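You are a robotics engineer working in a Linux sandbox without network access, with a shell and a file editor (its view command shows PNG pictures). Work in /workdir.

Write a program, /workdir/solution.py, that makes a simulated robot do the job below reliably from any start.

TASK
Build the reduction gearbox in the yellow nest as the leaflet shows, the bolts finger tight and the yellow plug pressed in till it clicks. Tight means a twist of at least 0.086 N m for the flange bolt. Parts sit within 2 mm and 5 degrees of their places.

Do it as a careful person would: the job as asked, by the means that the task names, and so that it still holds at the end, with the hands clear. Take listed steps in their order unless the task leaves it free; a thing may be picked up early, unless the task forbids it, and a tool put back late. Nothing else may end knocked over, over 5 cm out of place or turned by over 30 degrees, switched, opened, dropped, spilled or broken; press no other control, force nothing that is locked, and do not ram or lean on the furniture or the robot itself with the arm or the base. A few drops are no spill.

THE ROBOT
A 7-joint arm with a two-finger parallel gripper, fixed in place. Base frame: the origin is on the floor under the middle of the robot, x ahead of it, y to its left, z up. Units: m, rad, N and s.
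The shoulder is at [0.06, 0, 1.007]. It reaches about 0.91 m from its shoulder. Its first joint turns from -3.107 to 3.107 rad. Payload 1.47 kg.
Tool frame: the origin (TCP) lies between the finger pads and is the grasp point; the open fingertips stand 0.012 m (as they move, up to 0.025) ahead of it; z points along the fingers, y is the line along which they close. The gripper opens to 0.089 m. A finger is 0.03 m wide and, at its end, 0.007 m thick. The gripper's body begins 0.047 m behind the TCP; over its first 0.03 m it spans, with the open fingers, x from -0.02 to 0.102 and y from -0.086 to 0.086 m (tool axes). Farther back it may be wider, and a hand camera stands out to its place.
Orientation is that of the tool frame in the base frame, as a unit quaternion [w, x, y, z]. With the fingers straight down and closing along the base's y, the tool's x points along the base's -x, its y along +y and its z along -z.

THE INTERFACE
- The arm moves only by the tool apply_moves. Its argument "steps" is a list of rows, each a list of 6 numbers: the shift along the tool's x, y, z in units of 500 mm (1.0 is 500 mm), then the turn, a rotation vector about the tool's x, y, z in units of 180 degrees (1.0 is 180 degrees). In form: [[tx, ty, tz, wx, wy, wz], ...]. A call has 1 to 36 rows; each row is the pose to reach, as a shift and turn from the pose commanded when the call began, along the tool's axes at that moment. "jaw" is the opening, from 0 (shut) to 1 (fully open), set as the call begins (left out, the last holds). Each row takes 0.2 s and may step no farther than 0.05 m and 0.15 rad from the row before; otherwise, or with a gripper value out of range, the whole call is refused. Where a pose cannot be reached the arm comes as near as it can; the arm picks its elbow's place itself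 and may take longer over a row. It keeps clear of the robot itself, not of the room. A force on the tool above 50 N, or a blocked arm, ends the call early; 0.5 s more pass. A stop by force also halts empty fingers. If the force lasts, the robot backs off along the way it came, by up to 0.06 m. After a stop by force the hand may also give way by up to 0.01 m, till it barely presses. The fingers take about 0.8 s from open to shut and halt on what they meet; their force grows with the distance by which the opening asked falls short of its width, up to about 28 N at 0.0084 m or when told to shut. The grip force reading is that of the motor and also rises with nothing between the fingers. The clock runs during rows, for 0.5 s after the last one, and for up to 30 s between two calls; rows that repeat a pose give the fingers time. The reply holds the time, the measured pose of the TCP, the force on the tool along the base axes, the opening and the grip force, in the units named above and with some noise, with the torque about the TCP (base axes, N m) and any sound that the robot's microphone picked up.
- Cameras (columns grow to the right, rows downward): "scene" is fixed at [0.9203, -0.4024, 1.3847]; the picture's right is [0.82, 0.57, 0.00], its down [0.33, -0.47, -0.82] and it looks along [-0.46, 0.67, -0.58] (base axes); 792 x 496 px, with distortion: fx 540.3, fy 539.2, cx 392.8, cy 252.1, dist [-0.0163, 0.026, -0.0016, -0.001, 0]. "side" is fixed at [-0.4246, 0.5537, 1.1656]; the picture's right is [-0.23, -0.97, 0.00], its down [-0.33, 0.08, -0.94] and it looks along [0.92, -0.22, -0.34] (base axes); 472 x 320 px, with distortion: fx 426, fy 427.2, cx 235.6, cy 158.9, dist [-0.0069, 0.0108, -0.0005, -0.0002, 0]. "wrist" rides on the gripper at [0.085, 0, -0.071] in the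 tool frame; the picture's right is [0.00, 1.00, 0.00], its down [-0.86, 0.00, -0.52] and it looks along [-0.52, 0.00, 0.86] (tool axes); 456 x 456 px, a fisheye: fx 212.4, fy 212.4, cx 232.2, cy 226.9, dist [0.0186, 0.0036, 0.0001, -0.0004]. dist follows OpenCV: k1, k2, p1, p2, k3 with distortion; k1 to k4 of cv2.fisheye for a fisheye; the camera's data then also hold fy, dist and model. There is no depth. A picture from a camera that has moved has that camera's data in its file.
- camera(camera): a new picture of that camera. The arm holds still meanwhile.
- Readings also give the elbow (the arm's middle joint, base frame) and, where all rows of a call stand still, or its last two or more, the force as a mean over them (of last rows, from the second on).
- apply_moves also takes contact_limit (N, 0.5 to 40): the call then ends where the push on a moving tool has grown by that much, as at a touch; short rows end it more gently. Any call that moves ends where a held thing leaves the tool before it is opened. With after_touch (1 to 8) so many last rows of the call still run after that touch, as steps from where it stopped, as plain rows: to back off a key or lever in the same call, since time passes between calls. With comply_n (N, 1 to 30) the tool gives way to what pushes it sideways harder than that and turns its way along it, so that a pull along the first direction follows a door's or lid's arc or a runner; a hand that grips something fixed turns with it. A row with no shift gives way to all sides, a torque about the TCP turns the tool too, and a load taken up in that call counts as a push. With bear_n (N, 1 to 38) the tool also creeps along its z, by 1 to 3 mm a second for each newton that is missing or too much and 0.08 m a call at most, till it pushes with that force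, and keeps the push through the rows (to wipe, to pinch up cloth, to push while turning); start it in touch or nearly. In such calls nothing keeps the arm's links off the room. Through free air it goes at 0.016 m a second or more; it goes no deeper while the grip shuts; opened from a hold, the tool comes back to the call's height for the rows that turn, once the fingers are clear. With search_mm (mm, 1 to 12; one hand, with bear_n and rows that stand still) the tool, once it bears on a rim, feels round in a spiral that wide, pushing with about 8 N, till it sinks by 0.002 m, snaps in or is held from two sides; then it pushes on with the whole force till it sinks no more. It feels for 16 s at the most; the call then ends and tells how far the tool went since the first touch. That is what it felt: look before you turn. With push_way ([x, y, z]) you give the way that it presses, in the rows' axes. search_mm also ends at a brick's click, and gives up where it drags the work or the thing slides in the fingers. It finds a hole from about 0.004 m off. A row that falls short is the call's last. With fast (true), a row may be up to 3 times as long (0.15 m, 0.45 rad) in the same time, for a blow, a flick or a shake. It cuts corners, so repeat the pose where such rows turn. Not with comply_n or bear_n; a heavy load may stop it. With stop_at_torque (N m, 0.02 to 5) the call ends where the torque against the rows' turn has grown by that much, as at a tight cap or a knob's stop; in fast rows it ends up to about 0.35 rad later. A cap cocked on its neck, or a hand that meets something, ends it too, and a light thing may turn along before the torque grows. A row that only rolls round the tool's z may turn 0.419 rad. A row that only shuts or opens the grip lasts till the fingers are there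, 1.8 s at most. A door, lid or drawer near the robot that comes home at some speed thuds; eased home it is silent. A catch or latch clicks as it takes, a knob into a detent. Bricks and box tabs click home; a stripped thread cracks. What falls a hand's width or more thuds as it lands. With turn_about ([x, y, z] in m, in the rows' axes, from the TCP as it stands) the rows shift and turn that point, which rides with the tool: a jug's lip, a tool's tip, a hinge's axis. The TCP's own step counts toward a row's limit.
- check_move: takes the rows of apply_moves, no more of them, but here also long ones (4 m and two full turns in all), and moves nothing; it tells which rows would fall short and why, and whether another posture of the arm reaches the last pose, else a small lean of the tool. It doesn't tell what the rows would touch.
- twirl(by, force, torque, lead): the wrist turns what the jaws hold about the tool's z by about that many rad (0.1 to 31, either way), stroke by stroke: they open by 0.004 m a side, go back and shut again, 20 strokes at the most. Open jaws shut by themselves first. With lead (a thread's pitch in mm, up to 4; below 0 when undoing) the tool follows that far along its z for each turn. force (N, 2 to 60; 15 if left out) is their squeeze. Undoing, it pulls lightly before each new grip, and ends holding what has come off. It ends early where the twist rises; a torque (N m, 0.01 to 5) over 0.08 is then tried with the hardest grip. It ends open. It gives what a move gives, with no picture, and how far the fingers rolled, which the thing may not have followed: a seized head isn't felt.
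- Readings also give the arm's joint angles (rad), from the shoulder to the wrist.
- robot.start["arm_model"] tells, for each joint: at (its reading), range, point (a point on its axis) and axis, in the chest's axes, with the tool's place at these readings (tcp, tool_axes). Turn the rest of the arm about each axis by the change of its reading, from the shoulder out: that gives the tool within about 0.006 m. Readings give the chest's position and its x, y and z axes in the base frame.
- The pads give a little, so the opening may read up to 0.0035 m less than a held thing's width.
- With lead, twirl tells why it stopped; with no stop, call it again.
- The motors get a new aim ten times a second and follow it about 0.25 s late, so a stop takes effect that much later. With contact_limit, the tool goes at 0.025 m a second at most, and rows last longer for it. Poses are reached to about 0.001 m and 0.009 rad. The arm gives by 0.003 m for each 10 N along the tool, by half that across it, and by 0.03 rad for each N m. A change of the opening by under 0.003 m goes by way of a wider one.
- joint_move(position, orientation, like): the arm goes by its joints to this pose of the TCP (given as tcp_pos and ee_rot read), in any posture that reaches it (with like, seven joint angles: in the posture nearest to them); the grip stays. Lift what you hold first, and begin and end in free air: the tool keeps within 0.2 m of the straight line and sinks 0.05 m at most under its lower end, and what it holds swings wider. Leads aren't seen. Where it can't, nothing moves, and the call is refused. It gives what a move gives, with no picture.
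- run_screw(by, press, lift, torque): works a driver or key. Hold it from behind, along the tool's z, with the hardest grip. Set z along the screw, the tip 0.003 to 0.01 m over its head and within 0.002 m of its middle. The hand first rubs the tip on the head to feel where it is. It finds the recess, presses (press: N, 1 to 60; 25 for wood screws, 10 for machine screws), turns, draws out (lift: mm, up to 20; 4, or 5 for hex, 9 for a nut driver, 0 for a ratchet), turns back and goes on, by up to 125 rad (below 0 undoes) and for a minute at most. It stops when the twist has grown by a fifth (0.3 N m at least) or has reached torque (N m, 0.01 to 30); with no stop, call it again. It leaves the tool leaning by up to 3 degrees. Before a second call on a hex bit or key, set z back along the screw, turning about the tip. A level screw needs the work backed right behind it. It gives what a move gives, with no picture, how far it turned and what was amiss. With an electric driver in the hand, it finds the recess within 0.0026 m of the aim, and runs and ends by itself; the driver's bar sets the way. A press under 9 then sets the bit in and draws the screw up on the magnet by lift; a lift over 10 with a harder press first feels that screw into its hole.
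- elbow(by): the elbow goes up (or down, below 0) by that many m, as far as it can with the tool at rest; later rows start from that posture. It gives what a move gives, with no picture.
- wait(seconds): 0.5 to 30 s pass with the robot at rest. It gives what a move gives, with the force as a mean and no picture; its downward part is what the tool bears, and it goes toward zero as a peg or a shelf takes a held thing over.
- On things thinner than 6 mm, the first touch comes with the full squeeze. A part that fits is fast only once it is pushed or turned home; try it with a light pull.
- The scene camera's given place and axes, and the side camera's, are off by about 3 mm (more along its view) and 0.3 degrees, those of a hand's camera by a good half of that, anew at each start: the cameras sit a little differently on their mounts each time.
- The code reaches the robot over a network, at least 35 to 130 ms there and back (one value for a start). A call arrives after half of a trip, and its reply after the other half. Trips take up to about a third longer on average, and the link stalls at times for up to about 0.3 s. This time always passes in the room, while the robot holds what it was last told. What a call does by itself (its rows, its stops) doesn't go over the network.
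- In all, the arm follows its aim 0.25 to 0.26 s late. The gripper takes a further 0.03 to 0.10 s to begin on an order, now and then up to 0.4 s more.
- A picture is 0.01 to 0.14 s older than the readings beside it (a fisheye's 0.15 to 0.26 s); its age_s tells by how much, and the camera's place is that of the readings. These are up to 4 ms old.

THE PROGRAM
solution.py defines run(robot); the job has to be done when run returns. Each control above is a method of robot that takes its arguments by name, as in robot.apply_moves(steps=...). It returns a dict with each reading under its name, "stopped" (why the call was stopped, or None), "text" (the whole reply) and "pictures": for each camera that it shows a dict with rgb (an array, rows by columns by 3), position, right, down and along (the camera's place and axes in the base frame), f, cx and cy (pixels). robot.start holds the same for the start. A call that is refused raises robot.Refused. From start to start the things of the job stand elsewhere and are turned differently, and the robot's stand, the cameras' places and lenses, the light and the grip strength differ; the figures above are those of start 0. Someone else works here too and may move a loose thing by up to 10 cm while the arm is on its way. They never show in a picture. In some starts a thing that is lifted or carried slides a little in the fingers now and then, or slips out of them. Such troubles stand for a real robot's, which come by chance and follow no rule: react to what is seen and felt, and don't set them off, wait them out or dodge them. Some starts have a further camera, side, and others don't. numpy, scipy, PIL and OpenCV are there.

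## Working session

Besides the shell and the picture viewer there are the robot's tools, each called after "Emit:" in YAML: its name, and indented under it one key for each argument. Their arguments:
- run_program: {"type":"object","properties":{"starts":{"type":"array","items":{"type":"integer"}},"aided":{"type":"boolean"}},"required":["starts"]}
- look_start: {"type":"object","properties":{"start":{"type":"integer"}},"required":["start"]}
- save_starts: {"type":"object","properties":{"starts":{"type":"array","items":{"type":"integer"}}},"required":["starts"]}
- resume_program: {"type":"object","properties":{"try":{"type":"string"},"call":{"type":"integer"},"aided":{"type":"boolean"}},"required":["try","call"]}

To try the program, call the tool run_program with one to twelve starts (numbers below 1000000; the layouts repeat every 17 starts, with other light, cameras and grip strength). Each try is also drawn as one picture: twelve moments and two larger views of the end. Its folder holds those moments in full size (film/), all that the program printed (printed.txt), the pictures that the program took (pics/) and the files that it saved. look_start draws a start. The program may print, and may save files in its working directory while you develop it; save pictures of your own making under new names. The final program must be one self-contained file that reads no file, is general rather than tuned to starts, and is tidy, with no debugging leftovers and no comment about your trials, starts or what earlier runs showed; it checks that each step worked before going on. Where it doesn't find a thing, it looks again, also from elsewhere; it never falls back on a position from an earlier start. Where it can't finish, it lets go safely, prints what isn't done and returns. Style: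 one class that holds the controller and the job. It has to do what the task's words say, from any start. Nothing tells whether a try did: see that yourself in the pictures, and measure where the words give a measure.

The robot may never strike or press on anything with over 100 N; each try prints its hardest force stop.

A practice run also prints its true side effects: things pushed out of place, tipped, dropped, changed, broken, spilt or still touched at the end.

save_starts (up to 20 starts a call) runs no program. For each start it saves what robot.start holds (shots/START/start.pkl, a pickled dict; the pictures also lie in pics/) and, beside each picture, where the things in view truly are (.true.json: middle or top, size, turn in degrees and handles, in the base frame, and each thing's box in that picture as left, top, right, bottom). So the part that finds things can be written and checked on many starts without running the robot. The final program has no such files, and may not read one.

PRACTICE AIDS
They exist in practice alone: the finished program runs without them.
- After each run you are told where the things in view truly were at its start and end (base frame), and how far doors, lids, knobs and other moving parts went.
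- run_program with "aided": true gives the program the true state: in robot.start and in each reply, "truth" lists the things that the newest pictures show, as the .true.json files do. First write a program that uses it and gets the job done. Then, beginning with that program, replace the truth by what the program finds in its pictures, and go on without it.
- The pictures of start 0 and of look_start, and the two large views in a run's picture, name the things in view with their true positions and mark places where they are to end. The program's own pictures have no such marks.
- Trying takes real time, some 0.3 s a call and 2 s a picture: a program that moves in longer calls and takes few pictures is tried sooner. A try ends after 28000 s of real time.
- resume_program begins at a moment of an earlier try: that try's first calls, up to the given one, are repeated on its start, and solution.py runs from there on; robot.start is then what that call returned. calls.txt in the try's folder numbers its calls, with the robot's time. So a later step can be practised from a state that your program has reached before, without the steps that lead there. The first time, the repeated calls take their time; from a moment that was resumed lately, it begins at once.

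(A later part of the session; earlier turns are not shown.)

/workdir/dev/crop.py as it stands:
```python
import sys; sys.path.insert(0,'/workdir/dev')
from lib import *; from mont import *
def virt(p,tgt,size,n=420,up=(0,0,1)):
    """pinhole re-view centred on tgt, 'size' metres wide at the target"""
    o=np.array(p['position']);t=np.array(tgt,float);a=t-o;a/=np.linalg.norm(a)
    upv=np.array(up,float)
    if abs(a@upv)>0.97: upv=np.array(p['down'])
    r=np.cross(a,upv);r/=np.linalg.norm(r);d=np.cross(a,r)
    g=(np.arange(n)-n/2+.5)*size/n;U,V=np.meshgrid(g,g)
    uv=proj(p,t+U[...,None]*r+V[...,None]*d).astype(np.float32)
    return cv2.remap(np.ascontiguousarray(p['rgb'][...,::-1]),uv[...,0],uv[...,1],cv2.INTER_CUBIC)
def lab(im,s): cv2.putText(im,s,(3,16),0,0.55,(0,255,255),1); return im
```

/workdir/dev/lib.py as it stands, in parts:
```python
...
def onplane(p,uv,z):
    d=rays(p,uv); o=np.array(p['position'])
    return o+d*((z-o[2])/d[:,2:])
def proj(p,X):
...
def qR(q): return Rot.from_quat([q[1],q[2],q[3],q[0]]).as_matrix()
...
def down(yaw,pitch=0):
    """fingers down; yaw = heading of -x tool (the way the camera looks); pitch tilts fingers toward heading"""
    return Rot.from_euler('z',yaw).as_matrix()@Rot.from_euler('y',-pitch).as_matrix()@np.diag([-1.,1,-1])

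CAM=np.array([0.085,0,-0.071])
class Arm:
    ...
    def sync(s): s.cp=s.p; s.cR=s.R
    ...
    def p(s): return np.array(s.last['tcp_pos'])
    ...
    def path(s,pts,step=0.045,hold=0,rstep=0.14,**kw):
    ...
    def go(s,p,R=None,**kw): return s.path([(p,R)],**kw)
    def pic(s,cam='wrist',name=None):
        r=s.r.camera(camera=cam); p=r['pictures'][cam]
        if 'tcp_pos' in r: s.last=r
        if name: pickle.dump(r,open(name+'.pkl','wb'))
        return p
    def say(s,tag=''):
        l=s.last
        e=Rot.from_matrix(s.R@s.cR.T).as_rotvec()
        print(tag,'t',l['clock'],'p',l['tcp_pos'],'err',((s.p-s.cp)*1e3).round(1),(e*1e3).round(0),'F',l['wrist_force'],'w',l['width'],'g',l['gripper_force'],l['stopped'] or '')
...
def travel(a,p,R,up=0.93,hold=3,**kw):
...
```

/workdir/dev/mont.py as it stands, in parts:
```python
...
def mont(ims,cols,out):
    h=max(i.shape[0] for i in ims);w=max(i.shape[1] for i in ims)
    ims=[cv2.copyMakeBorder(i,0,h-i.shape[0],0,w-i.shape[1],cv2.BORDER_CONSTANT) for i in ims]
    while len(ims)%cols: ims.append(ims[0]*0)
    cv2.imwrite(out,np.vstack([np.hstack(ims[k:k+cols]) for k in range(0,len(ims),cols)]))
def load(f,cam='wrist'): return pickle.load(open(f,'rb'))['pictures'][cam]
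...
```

View /workdir/v/m.png

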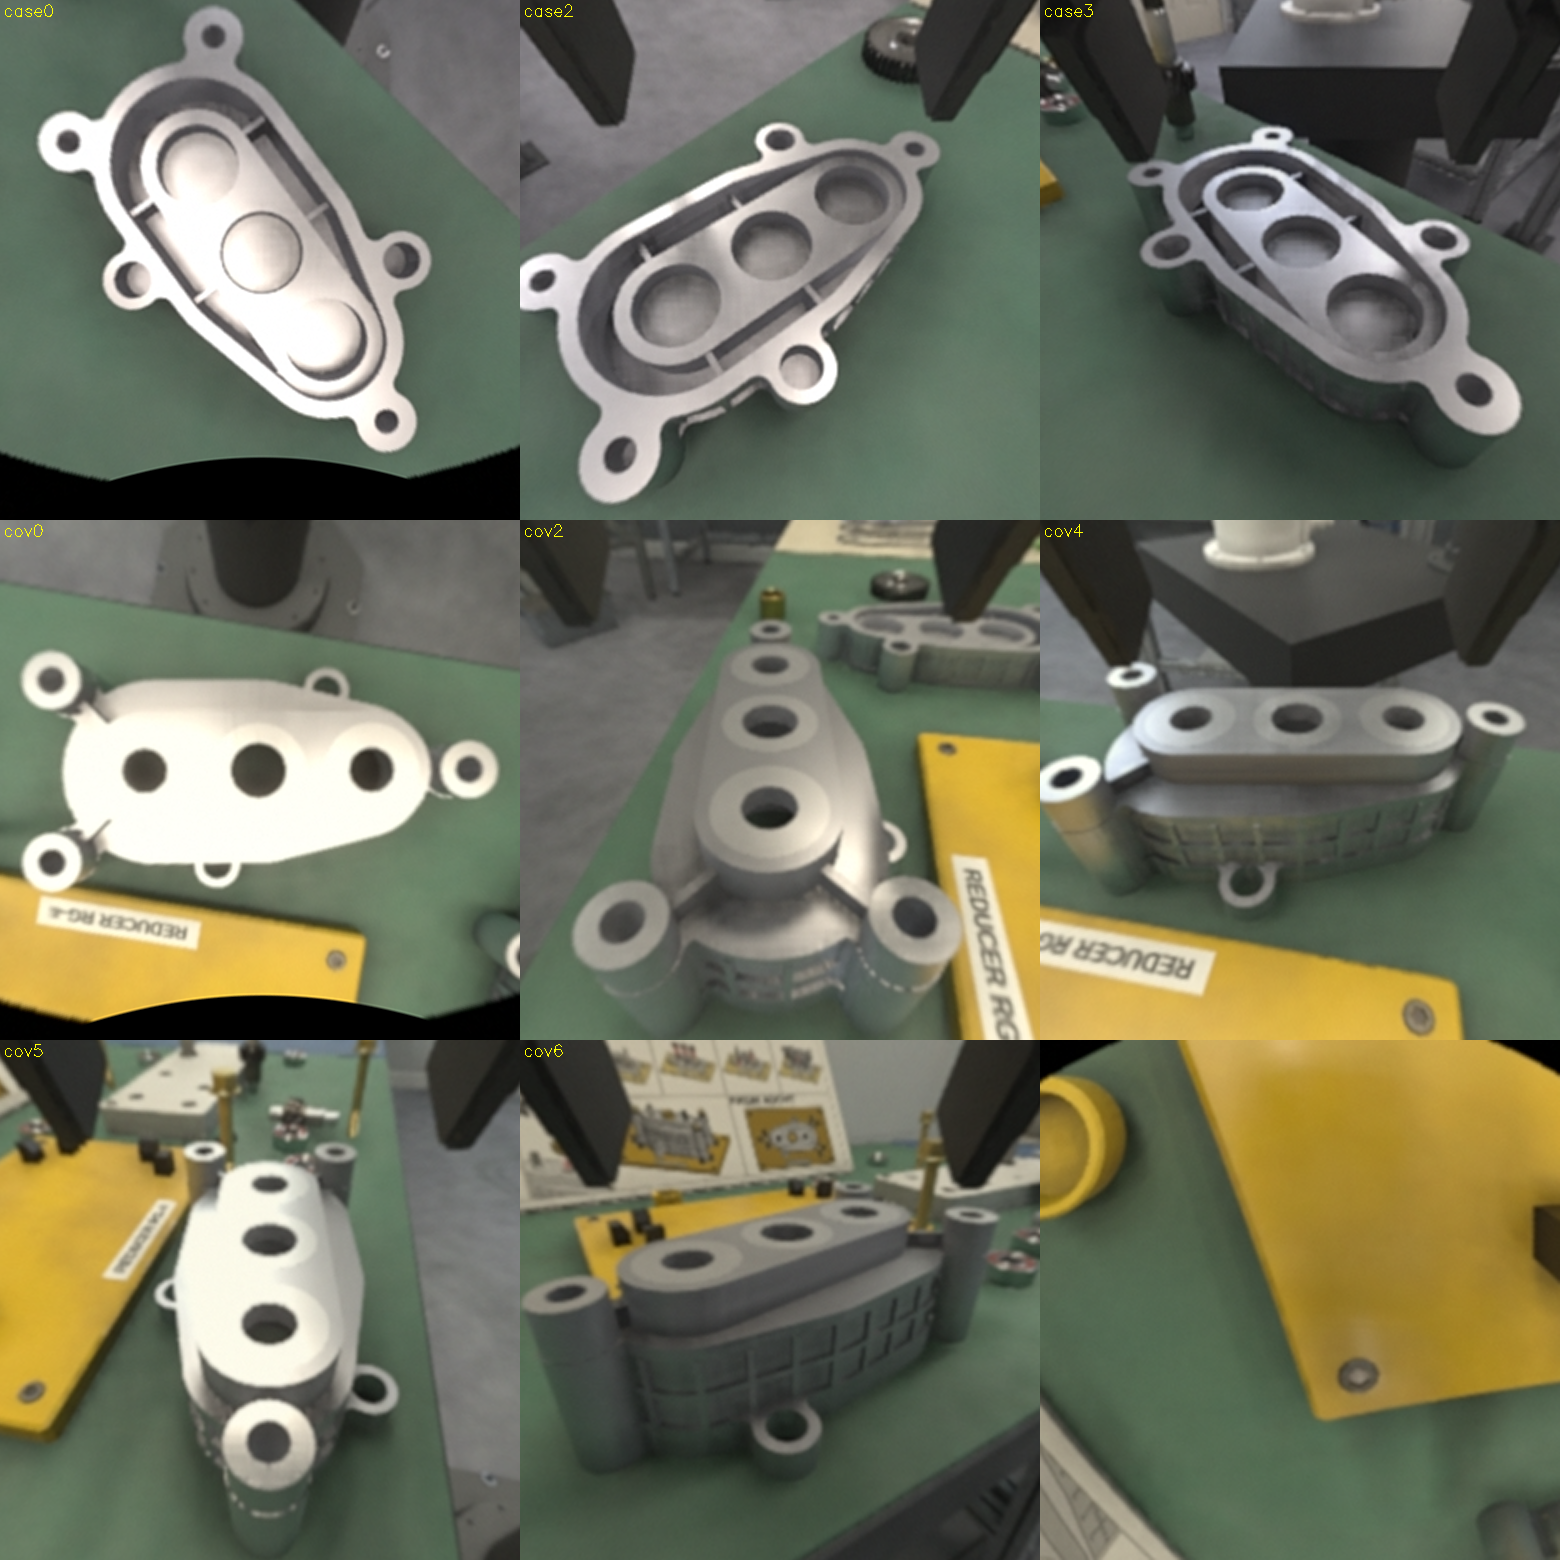

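```bash
cd /workdir; cat >> dev/crop.py <<'E'
def ortho(p,c,yaw,z,hx,hy,s=0.00025,grid=0.01):
    ca,sa=np.cos(yaw),np.sin(yaw)
    U,V=np.meshgrid(np.arange(-hx,hx,s),np.arange(hy,-hy,-s))
    X=np.stack([c[0]+ca*U-sa*V,c[1]+sa*U+ca*V,0*U+z],-1)
    uv=proj(p,X).astype(np.float32)
    im=cv2.remap(np.ascontiguousarray(p['rgb'][...,::-1]),uv[...,0],uv[...,1],cv2.INTER_CUBIC)
    if grid:
        for gx in np.arange(-int(hx/grid),int(hx/grid)+1):
            for gy in np.arange(-int(hy/grid),int(hy/grid)+1):
                cv2.circle(im,(int(round((gx*grid+hx)/s)),int(round((hy-gy*grid)/s))),3 if gx==0 and gy==0 else 1,(0,0,255) if gx%5 or gy%5 else (255,0,0),-1)
    return im
E
python3 - <<'E'
import sys; sys.path.insert(0,'/workdir/dev')
from crop import *
c=(0.09,0.449,0.743);v=(0.244,0.343,0.757)
ims=[ortho(load('runs/004_start12/case0.pkl'),c,np.radians(-54),0.756,.1,.06),ortho(load('runs/004_start12/case2.pkl'),c,np.radians(-54),0.756,.1,.06),
ortho(load('runs/004_start10/cov0.pkl'),v,np.radians(-35),0.784,.1,.06),ortho(load('runs/004_start10/cov2.pkl'),v,np.radians(-35),0.784,.1,.06),
ortho(load('runs/003_start0/C0.pkl'),(0.546,0.363),np.radians(-45),0.742,.12,.09,s=0.0003),ortho(load('runs/003_start0/C6.pkl'),(0.546,0.363),np.radians(-45),0.742,.12,.09,s=0.0003)]
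mont(ims[:4],2,'v/a.png');mont(ims[4:],2,'v/b.png')
cv2.imwrite('v/m.png',np.vstack([cv2.imread('v/a.png')[:,:1600],cv2.imread('v/b.png')[:,:1600]]))
E
```

```text
(no output)
```

View /workdir/v/m.png

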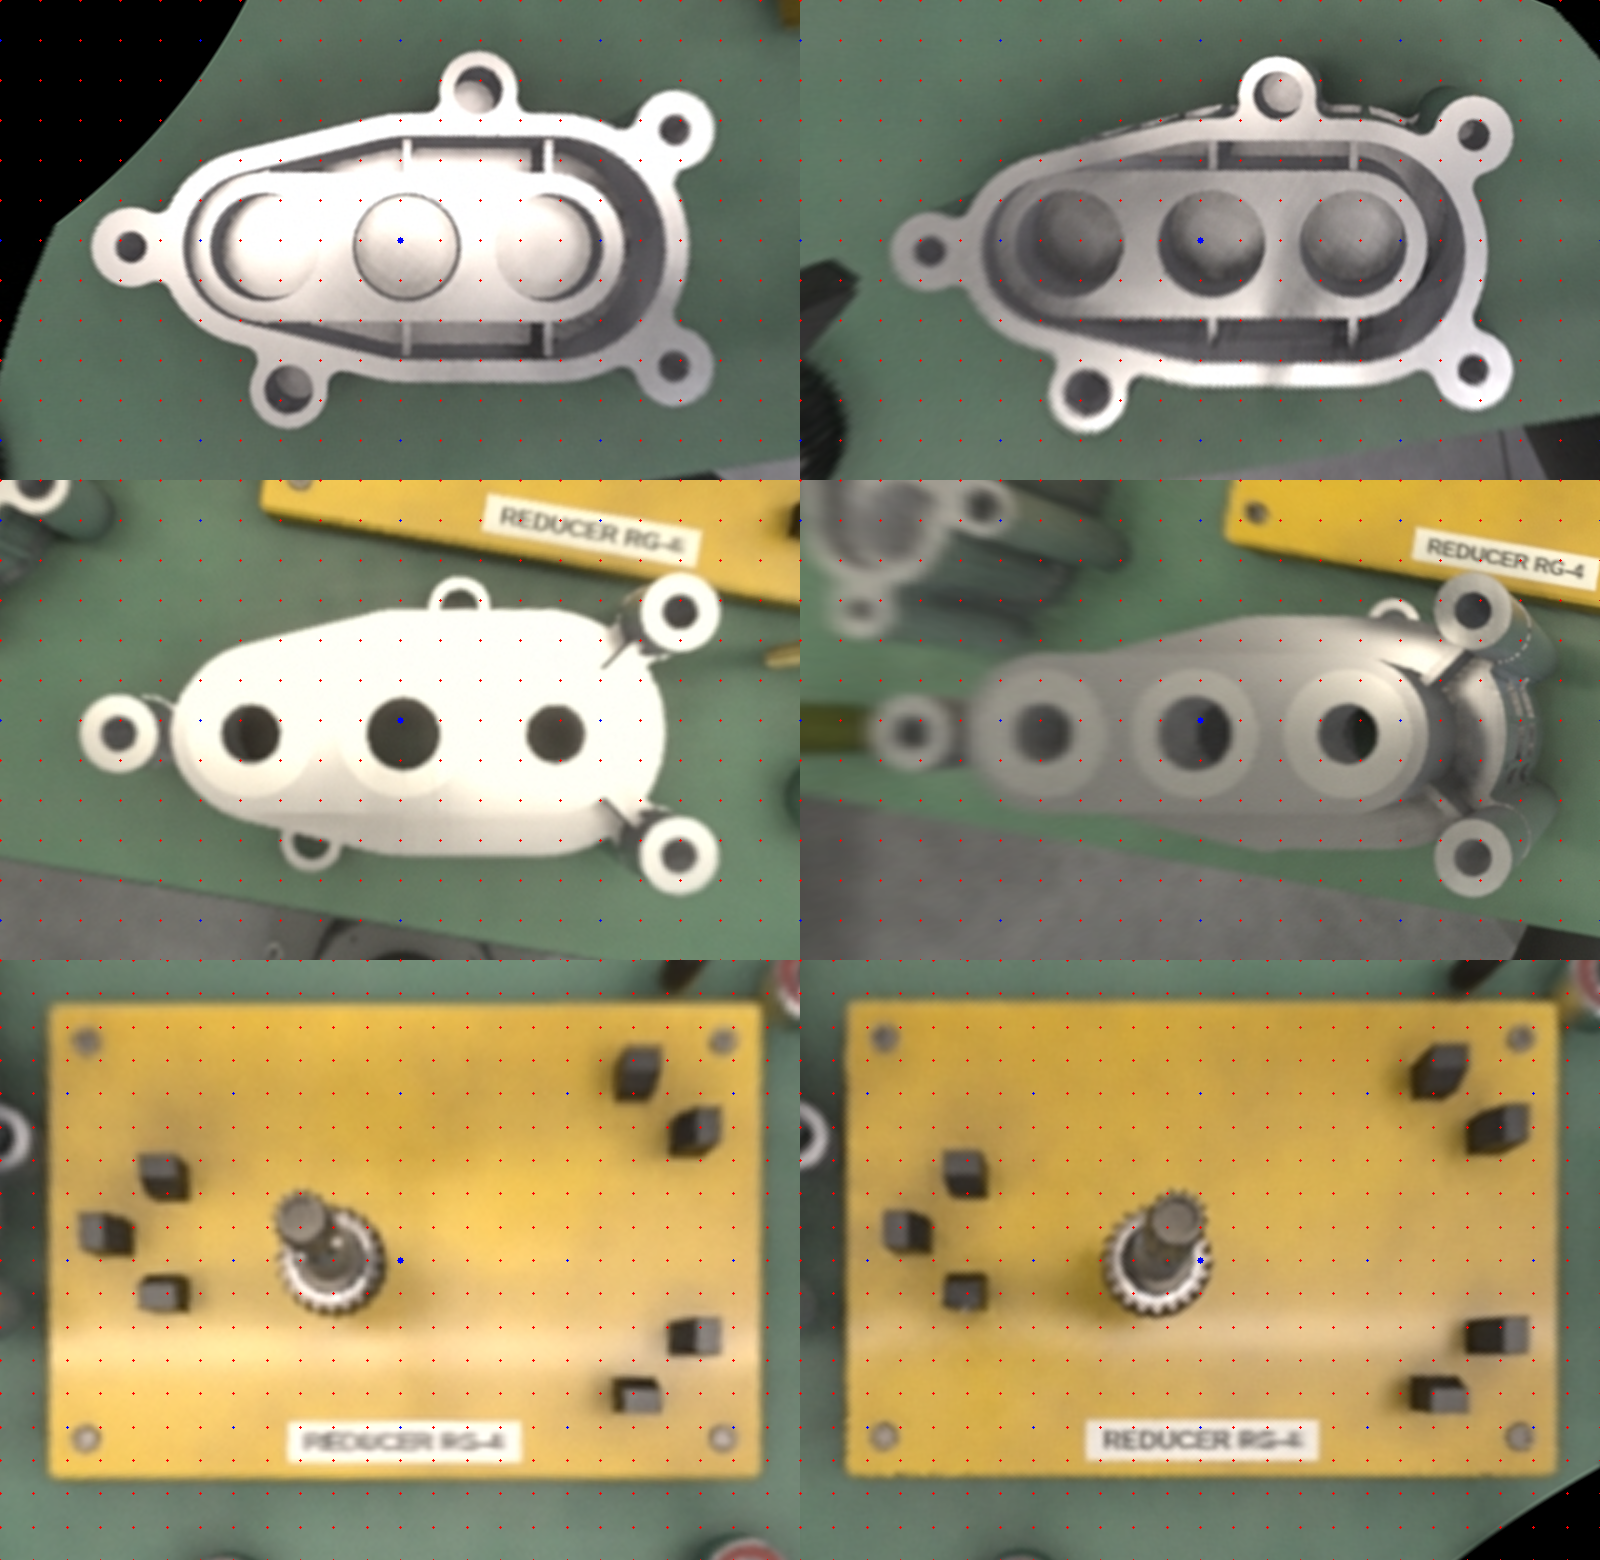

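```bash
cd /workdir; cat > dev/fit.py <<'E'
import sys; sys.path.insert(0,'/workdir/dev')
from lib import *; from mont import *
from scipy.optimize import least_squares
def corr(p,c):
    A=np.array([p['right'],p['down'],p['along']]); U,_,Vt=np.linalg.svd(A); A=U@Vt
    q=dict(p); q['position']=np.array(p['position'])+c[:3]@A
    q['right'],q['down'],q['along']=Rot.from_rotvec(c[3:6]).as_matrix().T@A
    return q
def samp(img,uv):
    uv=np.asarray(uv,np.float32); sh=uv.shape[:-1]; uv=uv.reshape(-1,sh[-1],2)
    from scipy.ndimage import map_coordinates
    return map_coordinates(img,[uv[...,1],uv[...,0]],order=1,mode='nearest').reshape(sh)
def edges(img,uv,n,reach,sign):
    t=np.arange(-reach-1,reach+1.01,0.25)
    pr=samp(img,uv[:,None]+n[:,None]*t[None,:,None])
    g=pr[:,8:]-pr[:,:-8]; t=t[4:-4]
    g=np.where(sign[:,None]==0,abs(g),g*sign[:,None])
    from scipy.ndimage import gaussian_filter1d
    g=gaussian_filter1d(g,1.5,axis=1,mode='nearest')
    k=g.argmax(1); ok=(k>0)&(k<len(t)-1); k=k.clip(1,len(t)-2); i=np.arange(len(k))
    a,b,c=g[i,k-1],g[i,k],g[i,k+1]
    return t[k]+0.25*0.5*(a-c)/np.minimum(a-2*b+c,-1e-9), b*ok
def circ(c,r,n=32):
    a=np.arange(n)*2*np.pi/n; N=np.stack([np.cos(a),np.sin(a),0*a],1)
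    return np.array(c)+r*N,N
def feat(p,kind):
    if kind not in p:
        f=p['rgb'].astype(np.float32)
        p[kind]={'red':f[...,0]-f[...,1],'gray':f.mean(2),'yellow':f[...,0]-f[...,2],'green':f[...,1]-0.5*(f[...,0]+f[...,2])}[kind]
    return p[kind]
def free(uv):
    u,v=uv[...,0],uv[...,1]
    return (np.hypot(u-232,v-227)<228)&(v>4)&(u>4)&(u<451)&((v<252)|((v<345)&(abs(u-232)<66)))
def fit(model,x0,views,reaches=(4,2,1.5),minstr=8,cam=None,verbose=True,prior=None):
    """model(x)->list of (X,N,kind,sign); x[:6]=camera corr if cam is None"""
    x=np.array(x0,float)
    for rc in reaches:
        obs=[];M=model(x)
        for vi,p in enumerate(views):
            q=corr(p,x[:6] if cam is None else cam)
            for mi,(X,N,kind,sign) in enumerate(M):
                uv=proj(q,X); ok=free(uv)
                if ok.mean()<0.9: continue
                T=np.cross([0,0,1.],N); t=proj(q,X+1e-4*T)-uv; n=np.stack([t[:,1],-t[:,0]],1); n/=np.linalg.norm(n,axis=1,keepdims=True)
                n*=np.sign(((proj(q,X+1e-4*N)-uv)*n).sum(1))[:,None]
                d,s=edges(feat(p,kind),uv,n,rc,np.full(len(X),sign)); ok&=s>minstr
                if ok.mean()>0.5: obs.append((vi,mi,ok,(uv+n*d[:,None])[ok],n[ok]))
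        def res(x,split=False):
            M=model(x); Q=[corr(p,x[:6] if cam is None else cam) for p in views]
            r=[((proj(Q[vi],M[mi][0][ok])-m)*n).sum(1) for vi,mi,ok,m,n in obs]
            if split: return r
            if prior is not None: r.append(prior(x))
            return np.concatenate(r)
        s=least_squares(res,x,loss='cauchy',f_scale=0.3,x_scale=1e-3,diff_step=None); x=s.x
    r=res(x); 
    if verbose: print('n',len(r),'mad px',np.median(abs(r)).round(3),'curves',len(obs))
    return x,np.sqrt(np.diag(np.linalg.pinv(s.jac.T@s.jac)))*np.median(abs(r))*1.5,(obs,res(x,True))
E
python3 - <<'E'
import sys; sys.path.insert(0,'/workdir/dev')
from fit import *
np.set_printoptions(suppress=True,precision=2,linewidth=150)
for i in range(6):
    d=pickle.load(open(f'shots/{i}/start.pkl','rb'));p=d['pictures']['wrist']
    print(qR(d['ee_rot']).T@(p['position']-d['tcp_pos'])*1e3,qR(d['ee_rot']).T@p['along']*1000,p['f'],p['cx'],p['cy'],p['dist']*1000,p['rgb'].shape)
V=[load(f'runs/003_start0/C{k}.pkl') for k in range(9)]+[load(f'runs/003_start0/{k}.pkl') for k in ['case0']]
B=np.array([[0.664,0.051],[0.433,0.327],[0.46,0.194],[0.697,0.335],[0.55,0.218],[0.592,0.14]])
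def model(x):
    M=[]
    for b in x[9:].reshape(-1,2):
        M.append((*circ([*b,x[6]],x[7]),'red',1));M.append((*circ([*b,x[6]],x[8]),'red',-1))
    return M
for VV in (V,V[0::2],V[1::2]):
    x,sd,(obs,r)=fit(model,np.r_[np.zeros(6),0.742,0.0085,0.012,B.ravel()],VV,reaches=(3,2,1.5,1.5),prior=lambda x:x[:6]/0.01)
    print(x[:9]*1e3,'\n',sd[:9]*1e3,'\n',(x[9:]-B.ravel())*1e3)
E
```

```text
[ 84.5   0.8 -70.6] [-516.7   -0.5  856.2] 212.4 232.2 226.9 [18.6  3.6  0.1 -0.4] (456, 456, 3)
[ 84.7   -1.27 -70.6 ] [-517.3     2.13  855.8 ] 212.4 232.2 226.9 [18.6  3.6  0.1 -0.4] (456, 456, 3)
[ 85.9    0.13 -70.6 ] [-517.3     1.83  855.8 ] 212.4 232.2 226.9 [18.6  3.6  0.1 -0.4] (456, 456, 3)
[ 85.   -0.9 -70.5] [-517.4    0.6  855.8] 212.4 232.2 226.9 [18.6  3.6  0.1 -0.4] (456, 456, 3)
[ 84.2  -0.4 -70.8] [-517.2    0.   855.9] 212.4 232.2 226.9 [18.6  3.6  0.1 -0.4] (456, 456, 3)
[ 84.4   0.1 -70.5] [-516.2    1.6  856.5] 212.4 232.2 226.9 [18.6  3.6  0.1 -0.4] (456, 456, 3)
n 2015 mad px 0.193 curves 64
[  0.26   0.04  -0.74   0.79   1.58   0.99 740.6    7.54  12.47] 
 [0.11 0.17 0.2  0.59 0.43 0.45 0.23 0.02 0.02] 
 [ 0.56 -0.53  0.65  0.8   0.82  0.97  0.01  0.2   0.69  1.21  0.23  0.75]
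n 1130 mad px 0.169 curves 36
[  0.05   0.22  -0.42   1.77   3.2    0.34 740.2    7.53  12.47] 
 [0.14 0.22 0.22 0.76 0.61 0.51 0.28 0.02 0.02] 
 [ 0.87 -0.65  0.45  0.83  0.91  0.97 -0.03  0.65  0.74  1.2   0.43  0.7 ]
n 884 mad px 0.137 curves 28
[  0.41   0.21  -1.25   0.86  -0.77   2.93 741.58   7.54  12.42] 
 [0.12 0.22 0.31 0.59 0.46 0.49 0.36 0.02 0.02] 
 [-0.05 -1.77  0.97  1.    0.69  1.36 -0.19 -0.49  0.43  1.13 -0.33  0.98]
```

```bash
cd /workdir; cat > dev/t1.py <<'E'
import sys; sys.path.insert(0,'/workdir/dev')
from fit import *
np.set_printoptions(suppress=True,precision=2,linewidth=150)
V=[load(f'runs/003_start0/C{k}.pkl') for k in range(9)]+[load(f'runs/003_start0/{k}.pkl') for k in ['case0']]
B=np.array([[0.664,0.051],[0.433,0.327],[0.46,0.194],[0.697,0.335],[0.55,0.218],[0.592,0.14]])
def model(x):
    M=[]
    for b in x[9:].reshape(-1,2):
        M.append((*circ([*b,x[6]],x[7]),'red',1));M.append((*circ([*b,x[6]],x[8]),'red',-1))
    return M
x,sd,(obs,r)=fit(model,np.r_[np.zeros(6),0.742,0.0085,0.012,B.ravel()],V,reaches=(3,2,1.5,1.5),prior=lambda x:x[:6]/0.01)
for vi in range(10):
    s=''
    for b in range(6):
        o=[(n,rr,m) for (v,mi,ok,m,n),rr in zip(obs,r) if v==vi and mi//2==b]
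        if o:
            n=np.vstack([a[0] for a in o]);rr=np.concatenate([a[1] for a in o])
            s+=f" {b}@{o[0][2].mean(0).round().astype(int)}:{np.linalg.lstsq(n,rr,rcond=None)[0]}"
    print(vi,V[vi]['age_s'],s)
E
python3 dev/t1.py; head -9 runs/003_start0/printed.txt; python3 - <<'E'
import sys,re; sys.path.insert(0,'/workdir/dev')
from fit import *
np.set_printoptions(suppress=True,precision=2,linewidth=150)
for l in open('/workdir/runs/003_start0/printed.txt').readlines()[:12]:
    n=l.split()[0]; t=np.array(eval(re.search(r'p (\[.*?\])',l).group(1)))
    p=load(f'/workdir/runs/003_start0/{n}.pkl'); A=np.array([p['right'],p['down'],p['along']])
    print(n,A@(t-p['position'])*1e3)
E
```

```text
n 2015 mad px 0.193 curves 64
0 0.223  1@[292  55]:[-0.17  0.05] 3@[140 220]:[-0.03  0.22] 4@[137  66]:[-0.04  0.08]
1 0.231  0@[ 60 229]:[-0.14 -0.05] 1@[229  32]:[-0.23 -0.22] 2@[108  72]:[-0.06 -0.28] 3@[235 251]:[-0.02  0.04] 4@[133 145]:[ 0.08 -0.23] 5@[ 87 183]:[ 0.05 -0.21]
2 0.238  0@[178 292]:[0.02 0.06] 1@[176  30]:[-0.13  0.13] 2@[117 138]:[-0.01  0.17] 3@[339 192]:[-0.11  0.41] 4@[187 172]:[0.11 0.18] 5@[174 235]:[0.08 0.24]
3 0.246  1@[106  70]:[-0.03 -0.26] 2@[142 187]:[ 0.03 -0.09] 3@[367  65]:[-0.05 -0.24] 4@[223 162]:[ 0.04 -0.25] 5@[260 229]:[ 0.03 -0.1 ]
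4 0.244  0@[387 229]:[0.32 0.3 ] 1@[117 208]:[0.4  0.14] 2@[213 259]:[0.23 0.07] 3@[279  23]:[0.14 0.02] 4@[252 201]:[0.07 0.15] 5@[320 222]:[0.02 0.14]
5 0.226  3@[144 181]:[-0.01 -0.02]
6 0.233  1@[303  82]:[-0.04 -0.11] 3@[ 59 113]:[ 0.06 -0.16]
7 0.231  1@[329 174]:[-0.15  0.08] 2@[396  86]:[-0.22  0.07]
8 0.23  1@[290 136]:[-0.04  0.02]
9 0.235 
C0 t 3.5 p [0.582, 0.3901, 0.898] err [ 1.9 -0.  -1. ] [-2. -1. -1.] F [0.6, 0.4, -0.3] w 0.089 g 0.0 
C1 t 6.0 p [0.6051, 0.33, 0.8983] err [ 0.1  0.  -0.7] [-4.  0.  2.] F [0.4, -0.9, -0.3] w 0.089 g 0.1 
C2 t 8.6 p [0.5996, 0.2404, 0.8989] err [-0.5  0.5 -0.1] [ 2. -1.  1.] F [0.4, -0.7, -0.7] w 0.089 g 0.0 
C3 t 11.2 p [0.5591, 0.1843, 0.8788] err [-0.9 -0.7 -0.2] [-1.  4. -3.] F [0.5, 0.0, -0.1] w 0.089 g 0.1 
C4 t 13.8 p [0.5402, 0.2404, 0.8792] err [0.3 0.5 0.2] [-3. -3.  0.] F [-0.1, 0.8, -0.5] w 0.089 g 0.1 
C5 t 20.4 p [0.5736, 0.3738, 0.9123] err [-0.1  0.1 -0.1] [ 2. -3.  1.] F [-0.5, 0.0, -0.8] w 0.089 g 0.0 
C6 t 23.2 p [0.5001, 0.4451, 0.8782] err [ 0.1  0.1 -0.8] [ 0. -0. -0.] F [-1.3, -0.8, 0.8] w 0.089 g 0.1 
C7 t 25.8 p [0.4904, 0.4197, 0.8793] err [ 0.5 -0.4  0.3] [-1. -2. -2.] F [0.6, 0.4, -0.4] w 0.089 g 0.0 
C8 t 27.7 p [0.4762, 0.3736, 0.9127] err [-0.1 -0.1  0.3] [-4. -1. -2.] F [-0.3, 0.0, 0.4] w 0.089 g 0.1 
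C0 [ -0.03  35.73 103.78]
C1 [ -0.86  35.61 104.1 ]
C2 [ -1.03  36.66 104.53]
C3 [ -0.65  36.82 104.79]
C4 [  0.34  36.96 105.38]
C5 [ -0.17  35.91 103.8 ]
C6 [  0.61  35.52 104.19]
C7 [  0.86  36.06 104.29]
C8 [  1.    36.19 104.34]
case0 [  0.87  35.81 104.56]
case1 [  0.89  36.01 104.22]
case2 [  0.98  36.08 104.43]
```

```bash
cd /workdir; python3 - <<'E'
s=open('dev/fit.py').read()
s=s.replace("""    q['right'],q['down'],q['along']=Rot.from_rotvec(c[3:6]).as_matrix().T@A
""","""    q['right'],q['down'],q['along']=Rot.from_rotvec(c[3:6]).as_matrix().T@A@Rot.from_rotvec(c[6:9]).as_matrix().T
""").replace("x[:6]","x[:9]")
open('dev/fit.py','w').write(s)
s=open('dev/t1.py').read()
s=s.replace("x[9:]","x[12:]").replace("x[8]","x[11]").replace("x[7]","x[10]").replace("x[6]","x[9]").replace("np.zeros(6)","np.zeros(9)").replace("x[:6]/0.01","x[:9]/0.01")
s+="print(x[:12]*1e3,'\\n',sd[:12]*1e3,'\\n',(x[12:]-B.ravel())*1e3)\n"
open('dev/t1.py','w').write(s)
E
python3 dev/t1.py
```

```text
n 2019 mad px 0.188 curves 64
0 0.223  1@[292  55]:[-0.15  0.05] 3@[140 220]:[-0.05  0.22] 4@[137  66]:[-0.06  0.08]
1 0.231  0@[ 60 229]:[-0.13 -0.02] 1@[229  32]:[-0.22 -0.23] 2@[108  72]:[-0.08 -0.27] 3@[235 251]:[-0.02  0.05] 4@[133 145]:[ 0.07 -0.22] 5@[ 87 183]:[ 0.02 -0.18]
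2 0.238  0@[178 292]:[0.06 0.1 ] 1@[176  30]:[-0.14  0.13] 2@[117 138]:[-0.01  0.16] 3@[339 192]:[-0.13  0.42] 4@[187 172]:[0.1  0.17] 5@[174 235]:[0.07 0.26]
3 0.246  1@[106  70]:[-0.01 -0.26] 2@[142 187]:[ 0.03 -0.13] 3@[367  65]:[-0.09 -0.21] 4@[223 162]:[ 0.03 -0.28] 5@[260 229]:[ 0.02 -0.12]
4 0.244  0@[387 229]:[0.3  0.31] 1@[117 208]:[0.4  0.12] 2@[213 259]:[0.23 0.08] 3@[279  23]:[0.19 0.01] 4@[252 201]:[0.07 0.15] 5@[320 222]:[0.04 0.16]
5 0.226  3@[144 181]:[ 0.05 -0.06]
6 0.233  1@[303  82]:[-0.04 -0.06] 3@[ 59 113]:[ 0.05 -0.12]
7 0.231  1@[329 174]:[-0.16  0.09] 2@[396  86]:[-0.19  0.03]
8 0.23  1@[290 136]:[-0.01  0.02]
9 0.235 
[  0.28   0.07  -0.71   0.92   1.89   0.4    1.24  -0.24  -1.06 740.49   7.54  12.47] 
 [0.11 0.17 0.2  0.58 0.52 0.73 0.73 0.68 0.87 0.23 0.02 0.02] 
 [ 0.42 -0.03  0.67  1.13  0.85  1.31  0.18  0.42  0.71  1.49  0.21  1.05]
```

```bash
cd /workdir; cat > solution.py <<'E'
import sys,time,os
sys.path.insert(0,'/workdir/dev')
from lib import *
def run(robot):
    a=Arm(robot); t0=time.time()
    log=open('log.txt','w'); so=sys.stdout; sys.stdout=log
    def W(tag,s=0.5): a.last=robot.wait(seconds=s); a.say(tag)
    k=0
    for c,yaw,pit in [((0.50,0.20,0.97),200,0),((0.55,0.20,0.95),110,0),((0.53,0.25,0.95),290,0),((0.6,0.25,0.95),200,-20),((0.5,0.2,0.93),150,0),((0.5,0.2,0.93),260,0),((0.5,0.1,0.93),60,15),((0.5,0.3,0.93),330,15)]:
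        R=down(np.radians(yaw),np.radians(pit)); p=np.array(c)-R@CAM
        travel(a,p,R,0,hold=0); a.say(f'M{k}')
        W(' w'); a.pic('wrist',f'A{k}'); W(' w'); W(' w',1.0); a.pic('wrist',f'B{k}'); pickle.dump(a.last,open(f'S{k}.pkl','wb')); k+=1
    R=down(np.radians(200)); p=np.array([0.50,0.12,0.80]); travel(a,p,R,0.88,hold=0); a.say('hover'); W(' w',2)
    for d in [(.0003,0,0),(.0003,0,0),(.0003,0,0),(-.0003,0,0),(-.0003,0,0),(0,.0005,0),(0,-.0005,0),(0,0,.0005)]:
        a.go(a.cp+d); a.say(str(d)); W(' w')
    a.go(a.cp,jaw=0.0); a.say('shut'); a.pic('wrist','shut')
    a.go(a.cp+[0,0,-0.06],contact_limit=3); a.say('touch'); print(a.last['text']); W(' w')
    a.go(a.cp+[0,0,0.01]); a.say('up'); W(' w')
    a.go(a.cp,hold=10,bear_n=10); a.say('bear'); print(a.last['text']); a.sync(); W(' w')
    a.go(a.cp+[0,0,0.01]); a.say('up'); W(' w')
    print(robot.check_move(steps=[[0,0,-0.1,0,0,0],[1,0,0,0,0,0]]))
    sys.stdout=so; print(time.time()-t0,a.last['clock'])
E
```

```text
(no output)
```

Emit:
run_program:
  starts: [0]

```text
start 0: the program ran to its end; ended at 107 s after 80 calls; force stops 0; side effects: none; picture: runs/005_start0/film.png
truly, at the start (base frame, m): lower reducer case middle [0.308, 0.446, 0.743], turned -51.0 degrees; reducer cover middle [0.47, 0.515, 0.757], turned -133.0 degrees; sealed ball bearing middle [0.664, 0.051, 0.736], turned -94.0 degrees; sealed ball bearing middle [0.433, 0.327, 0.736], turned -47.0 degrees; sealed ball bearing middle [0.46, 0.194, 0.736], turned 135.0 degrees; sealed ball bearing middle [0.697, 0.335, 0.736], turned -40.0 degrees; sealed ball bearing middle [0.55, 0.218, 0.736], turned -82.0 degrees; sealed ball bearing middle [0.592, 0.14, 0.736], turned -161.0 degrees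; splined input shaft middle [0.529, 0.369, 0.786], turned -107.0 degrees; short layshaft middle [0.731, 0.011, 0.759], turned -51.0 degrees; plain drive shaft middle [0.788, 0.155, 0.784], turned -45.0 degrees; reducer gear middle [0.232, 0.575, 0.736], turned 27.0 degrees; reducer gear middle [0.349, 0.687, 0.736], turned -135.0 degrees; brass spacer tube middle [0.387, 0.592, 0.739], turned 121.0 degrees; black dowel middle [0.67, 0.366, 0.741], turned -121.0 degrees; black dowel middle [0.798, 0.223, 0.741], turned -2.0 degrees
truly, at the end (base frame, m): lower reducer case middle [0.308, 0.446, 0.743], turned -51.0 degrees; reducer cover middle [0.47, 0.515, 0.757], turned -133.0 degrees; sealed ball bearing middle [0.664, 0.051, 0.736], turned -94.0 degrees; sealed ball bearing middle [0.433, 0.327, 0.736], turned -47.0 degrees; sealed ball bearing middle [0.46, 0.194, 0.736], turned 135.0 degrees; sealed ball bearing middle [0.697, 0.335, 0.736], turned -40.0 degrees; sealed ball bearing middle [0.55, 0.218, 0.736], turned -82.0 degrees; sealed ball bearing middle [0.592, 0.14, 0.736], turned -161.0 degrees; splined input shaft middle [0.529, 0.369, 0.786], turned -107.0 degrees; short layshaft middle [0.731, 0.011, 0.759], turned -51.0 degrees; plain drive shaft middle [0.788, 0.155, 0.784], turned -45.0 degrees; reducer gear middle [0.232, 0.575, 0.736], turned 27.0 degrees; reducer gear middle [0.349, 0.687, 0.736], turned -135.0 degrees; brass spacer tube middle [0.387, 0.592, 0.739], turned 121.0 degrees; black dowel middle [0.67, 0.366, 0.741], turned -121.0 degrees; black dowel middle [0.798, 0.223, 0.741], turned -2.0 degrees
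113.39191579818726 107.0
```

```bash
cd /workdir; cat runs/005_start0/log.txt | grep -v -E "^(chest|elbow|joint|ee_rot|clock)" | sed 's/ w 0.089 g 0.[0-9]//' | awk 'NR<=12 || NR>32' | cut -c1-400
```

```text
M0 t 4.9 p [0.4204, 0.1702, 0.8988] err [ 0.3 -0.7 -0.2] [-0.  2.  1.] F [0.8, 0.4, -0.3] 
 w t 6.0 p [0.4197, 0.1698, 0.8985] err [-0.4 -1.1 -0.5] [-0.  2.  1.] F [-0.2, -0.2, -0.2] 
 w t 7.2 p [0.4197, 0.1698, 0.8985] err [-0.4 -1.1 -0.5] [-0.  2.  1.] F [-0.1, 0.7, -0.5] 
 w t 8.8 p [0.4197, 0.1698, 0.8985] err [-0.4 -1.1 -0.5] [-0.  2.  1.] F [0.5, 0.0, -0.4] 
M1 t 12.0 p [0.5213, 0.28, 0.8799] err [0.4 0.1 0.9] [ 2.  3. -5.] F [-0.6, 0.5, 0.3] 
 w t 13.2 p [0.521, 0.28, 0.8795] err [0.1 0.1 0.5] [ 2.  3. -1.] F [0.6, -0.6, 0.2] 
 w t 14.4 p [0.521, 0.28, 0.8795] err [0.1 0.1 0.5] [ 2.  3. -1.] F [-0.4, -0.2, 0.1] 
 w t 16.0 p [0.521, 0.28, 0.8795] err [0.1 0.1 0.5] [ 2.  3. -1.] F [0.2, 0.2, -1.4] 
M2 t 22.3 p [0.559, 0.1692, 0.8781] err [-0.1 -0.9 -0.9] [ 2. -4.  4.] F [0.0, -0.5, -0.7] 
 w t 23.4 p [0.5594, 0.1691, 0.8784] err [ 0.3 -1.  -0.6] [ 1. -6. -1.] F [-0.1, -0.4, -0.5] 
 w t 24.6 p [0.5594, 0.1691, 0.8784] err [ 0.3 -1.  -0.6] [ 1. -6. -1.] F [0.1, -0.3, -0.1] 
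 w t 26.3 p [0.5594, 0.1691, 0.8784] err [ 0.3 -1.  -0.6] [ 1. -6. -1.] F [0.4, -1.3, -0.8] 
hover t 75.1 p [0.5009, 0.1202, 0.801] err [0.9 0.2 1. ] [4. 1. 1.] F [0.1, 0.0, 1.6] 
 w t 77.8 p [0.4999, 0.12, 0.8002] err [-0.1  0.   0.2] [ 2. -2.  3.] F [0.2, 0.4, 0.2] 
(0.0003, 0, 0) t 78.6 p [0.4998, 0.12, 0.8001] err [-0.5  0.   0.1] [ 2. -2.  3.] F [0.2, 0.3, -0.1] 
 w t 79.7 p [0.4999, 0.12, 0.8002] err [-0.4  0.   0.2] [ 2. -2.  3.] F [-0.2, 0.1, 0.5] 
(0.0003, 0, 0) t 80.5 p [0.4999, 0.12, 0.8002] err [-0.7  0.   0.2] [ 2. -2.  3.] F [0.0, 0.4, -0.1] 
 w t 81.7 p [0.4999, 0.12, 0.8002] err [-0.7  0.   0.2] [ 2. -2.  3.] F [0.5, -0.6, 0.8] 
(0.0003, 0, 0) t 82.5 p [0.5015, 0.1197, 0.8] err [ 0.6 -0.3  0. ] [ 2. -2.  3.] F [0.1, -0.3, -0.2] 
 w t 83.6 p [0.5013, 0.1199, 0.8] err [ 0.4 -0.1  0. ] [ 2. -2.  3.] F [0.3, 0.3, 0.5] 
(-0.0003, 0, 0) t 84.4 p [0.5005, 0.1192, 0.8001] err [-0.1 -0.8  0.1] [ 2. -2.  3.] F [0.7, 0.3, 0.5] 
 w t 85.5 p [0.5005, 0.1193, 0.8001] err [-0.1 -0.7  0.1] [ 2. -2.  3.] F [0.0, 0.3, -0.3] 
(-0.0003, 0, 0) t 86.4 p [0.5005, 0.1193, 0.8001] err [ 0.2 -0.7  0.1] [ 2. -2.  3.] F [0.1, -0.3, -0.7] 
 w t 87.5 p [0.5005, 0.1193, 0.8001] err [ 0.2 -0.7  0.1] [ 2. -2.  3.] F [0.7, -0.3, 0.2] 
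(0, 0.0005, 0) t 88.3 p [0.5, 0.1203, 0.8001] err [-0.3 -0.2  0.1] [ 2. -2.  3.] F [0.0, -0.4, -0.1] 
 w t 89.5 p [0.5001, 0.1202, 0.8001] err [-0.2 -0.3  0.1] [ 2. -2.  3.] F [-0.7, -0.4, -0.3] 
(0, -0.0005, 0) t 90.3 p [0.5001, 0.1202, 0.8001] err [-0.2  0.2  0.1] [ 2. -2.  3.] F [0.0, -0.9, 0.5] 
 w t 91.4 p [0.5001, 0.1202, 0.8001] err [-0.2  0.2  0.1] [ 2. -2.  3.] F [0.5, -0.1, -0.1] 
(0, 0, 0.0005) t 92.2 p [0.4999, 0.12, 0.8013] err [-0.4  0.   0.8] [ 2. -2.  3.] F [-0.6, -0.1, 1.0] 
 w t 93.4 p [0.5, 0.12, 0.8012] err [-0.3  0.   0.7] [ 2. -2.  3.] F [0.4, 0.3, 0.2] 
shut t 95.0 p [0.5, 0.12, 0.8012] err [-0.3  0.   0.7] [ 2. -2.  3.] F [-1.0, -0.5, -0.3] w 0.0 g 22.6 
touch t 98.0 p [0.5008, 0.1191, 0.7542] err [0. 0. 0.] [0. 0. 0.] F [-0.8, 0.5, 0.4] w 0.0 g 22.3 stopped in row 2: the force on the tool changed by as much as was asked; the commanded pose now lies on the row's line, as far along as the tool got
tcp_pos: [0.5008, 0.1191, 0.7542]
wrist_force: [-0.8, 0.5, 0.4]
ft_torque: [0.01, -0.01, 0.0]
width: 0.0
gripper_force: 22.3
stopped in row 2: the force on the tool changed by as much as was asked; the commanded pose now lies on the row's line, as far along as the tool got
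 w t 99.1 p [0.5008, 0.1191, 0.7543] err [0.  0.  0.1] [0. 0. 0.] F [0.2, 0.2, 0.3] w 0.0 g 22.1 
up t 99.9 p [0.5002, 0.119, 0.7639] err [-0.6 -0.1 -0.3] [0. 0. 0.] F [-0.4, -0.1, 0.0] w 0.0 g 22.8 
 w t 101.1 p [0.5005, 0.1191, 0.764] err [-0.3  0.  -0.2] [0. 0. 0.] F [-0.2, 0.4, -0.1] w 0.0 g 22.8 
bear t 103.9 p [0.5006, 0.1194, 0.7545] err [-0.2  0.3 -9.7] [2. 0. 0.] F [-3.6, -1.8, 10.2] w 0.0 g 22.7 
tcp_pos: [0.5006, 0.1194, 0.7545]
wrist_force: [-3.6, -1.8, 10.2]
mean force: [-3.78, -1.02, 7.94]
ft_torque: [-0.03, 0.04, 0.02]
width: 0.0
gripper_force: 22.7
 w t 105.0 p [0.5006, 0.1194, 0.7545] err [0. 0. 0.] [0. 0. 0.] F [-4.3, -1.1, 10.1] w 0.0 g 23.1 
up t 105.8 p [0.4992, 0.1201, 0.7599] err [-1.4  0.7 -4.6] [-2. -0. -0.] F [0.2, 0.6, 0.0] w 0.0 g 23.0 
 w t 107.0 p [0.4994, 0.12, 0.7602] err [-1.2  0.6 -4.3] [-2. -0. -0.] F [-0.3, 0.2, -0.9] w 0.0 g 22.9 
{'stopped': None, 'text': 'would fall short: row 2 (row 2: the arm is stretched; short by 0.232 m and 0.0 rad; no clear posture reaches the last pose from here)', 'would fall short': 'row 2 (row 2: the arm is stretched; short by 0.232 m and 0.0 rad; no clear posture reaches the last pose from here)', 'pictures': {}}
```

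```bash
cd /workdir; cat > dev/t1.py <<'E'
import sys; sys.path.insert(0,'/workdir/dev')
from fit import *
np.set_printoptions(suppress=True,precision=2,linewidth=150)
B=np.array([[0.664,0.051],[0.433,0.327],[0.46,0.194],[0.697,0.335],[0.55,0.218],[0.592,0.14]])
def model(x):
    M=[]
    for b in x[12:].reshape(-1,2):
        M.append((*circ([*b,x[9]],x[10]),'red',1));M.append((*circ([*b,x[9]],x[11]),'red',-1))
    return M
for L in 'AB':
  V=[load(f'runs/005_start0/{L}{k}.pkl') for k in range(8)]
  x,sd,(obs,r)=fit(model,np.r_[np.zeros(9),0.742,0.0075,0.0125,B.ravel()],V,reaches=(3,2,1.5,1.5),prior=lambda x:x[:9]/0.01)
  for vi in range(8):
    o=[(n,rr,m) for (v,mi,ok,m,n),rr in zip(obs,r) if v==vi]
    n=np.vstack([a[0] for a in o]);rr=np.concatenate([a[1] for a in o])
    print(np.linalg.lstsq(n,rr,rcond=None)[0],end='')
  print('\n',x[:12]*1e3,'\n',sd[:12]*1e3,'\n',(x[12:]-B.ravel())*1e3)
for k in range(8):
    S=pickle.load(open(f'runs/005_start0/S{k}.pkl','rb')); R=qR(S['ee_rot']); p=V[k]; p2=load(f'runs/005_start0/A{k}.pkl')
    A=np.array([p['right'],p['down'],p['along']])
    N=np.array([[0,1,0],[-0.8562,0,-0.5167],[-0.5167,0,0.8562]])
    e=Rot.from_matrix(A.T@N@R.T).as_rotvec()
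    print((p['position']-S['tcp_pos']-R@[0.085,0,-0.0706])*1e3,'rot base',e*1e3,'tool',R.T@e*1e3,(p2['position']-p['position'])*1e3,(p2['right']-p['right'])*1e3,(p2['along']-p['along'])*1e3)
E
python3 dev/t1.py
```

```text
n 2227 mad px 0.194 curves 71
[ 0.04 -0.01][0.01 0.08][0.02 0.08][0.1  0.01][-0.06 -0.15][-0.07  0.15][0.08 0.04][0.02 0.07]
 [  0.9    1.13  -1.18   3.77  -0.63  -0.74   0.42   0.66  -1.27 741.28   7.85  12.31] 
 [0.09 0.13 0.1  0.48 0.48 0.39 0.45 0.52 0.52 0.13 0.02 0.02] 
 [-0.05  0.54  0.31  1.6   0.68  1.05 -0.15  0.13  0.63  1.03  0.07  0.69]
n 2233 mad px 0.192 curves 71
[ 0.04 -0.03][0.02 0.12][-0.    0.08][0.1  0.01][-0.05 -0.13][-0.05  0.17][0.09 0.04][0.03 0.05]
 [  0.86   1.07  -1.12   3.8   -0.52  -0.6    0.28   0.21  -1.24 741.2    7.86  12.31] 
 [0.09 0.13 0.1  0.48 0.48 0.39 0.45 0.51 0.53 0.12 0.02 0.02] 
 [0.07 0.55 0.42 1.48 0.77 1.02 0.03 0.15 0.71 0.99 0.15 0.68]
[ 0.51  1.05 -0.03] rot base [-1.53  0.7   0.31] tool [-1.19 -1.18 -0.31] [0.1 0.  0. ] [-0.1  0.   0. ] [0. 0. 0.]
[0.57 0.56 0.18] rot base [-0.26  0.78 -0.78] tool [-0.81 -0.02  0.78] [0. 0. 0.] [0. 0. 0.] [0. 0. 0.]
[ 0.7   0.97 -0.12] rot base [-1.22  1.52  0.69] tool [ 1.85 -0.63 -0.69] [ 0.   0.  -0.1] [ 0.   0.  -0.1] [-0.1  0.   0. ]
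[ 0.69  0.82 -0.23] rot base [0.07 1.55 1.62] tool [ 1.11 -1.43 -1.31] [0. 0. 0.] [0.1 0.  0.1] [0. 0. 0.]
[ 0.61  0.84 -0.12] rot base [ 0.46  0.28 -0.26] tool [ 0.26 -0.47  0.26] [0. 0. 0.] [0. 0. 0.] [-0.1  0.   0. ]
[0.38 0.98 0.07] rot base [-0.87  1.02  0.77] tool [ 0.86 -1.04 -0.77] [0.  0.  0.1] [0. 0. 0.] [0. 0. 0.]
[0.59 1.1  0.06] rot base [-1.59  0.79 -0.47] tool [0.22 1.77 0.44] [0. 0. 0.] [0.  0.  0.1] [0. 0. 0.]
[ 0.49  0.77 -0.17] rot base [-1.   -0.1   1.32] tool [ 0.44 -0.58 -1.49] [0. 0. 0.] [0.  0.  0.1] [0. 0. 0.]
```

```bash
cd /workdir; python3 - <<'E'
import sys; sys.path.insert(0,'/workdir/dev')
from crop import *
ims=[]
for f in ['003_start0/C3','005_start0/B0','005_start0/B3','005_start0/B4']:
    p=load(f'runs/{f}.pkl')
    for X in [(0.55,0.218,0.742),(0.46,0.194,0.742),(0.592,0.14,0.742),(0.655,0.243,0.75)]:
        u,v=proj(p,X).round().astype(int); h=18
        im=cv2.copyMakeBorder(p['rgb'][...,::-1],50,50,50,50,0)[v+50-h:v+50+h,u+50-h:u+50+h]
        ims.append(lab(cv2.resize(im,(216,216),interpolation=cv2.INTER_NEAREST),f'{u},{v}'))
mont(ims,8,'v/m.png')
E
```

```text
(no output)
```

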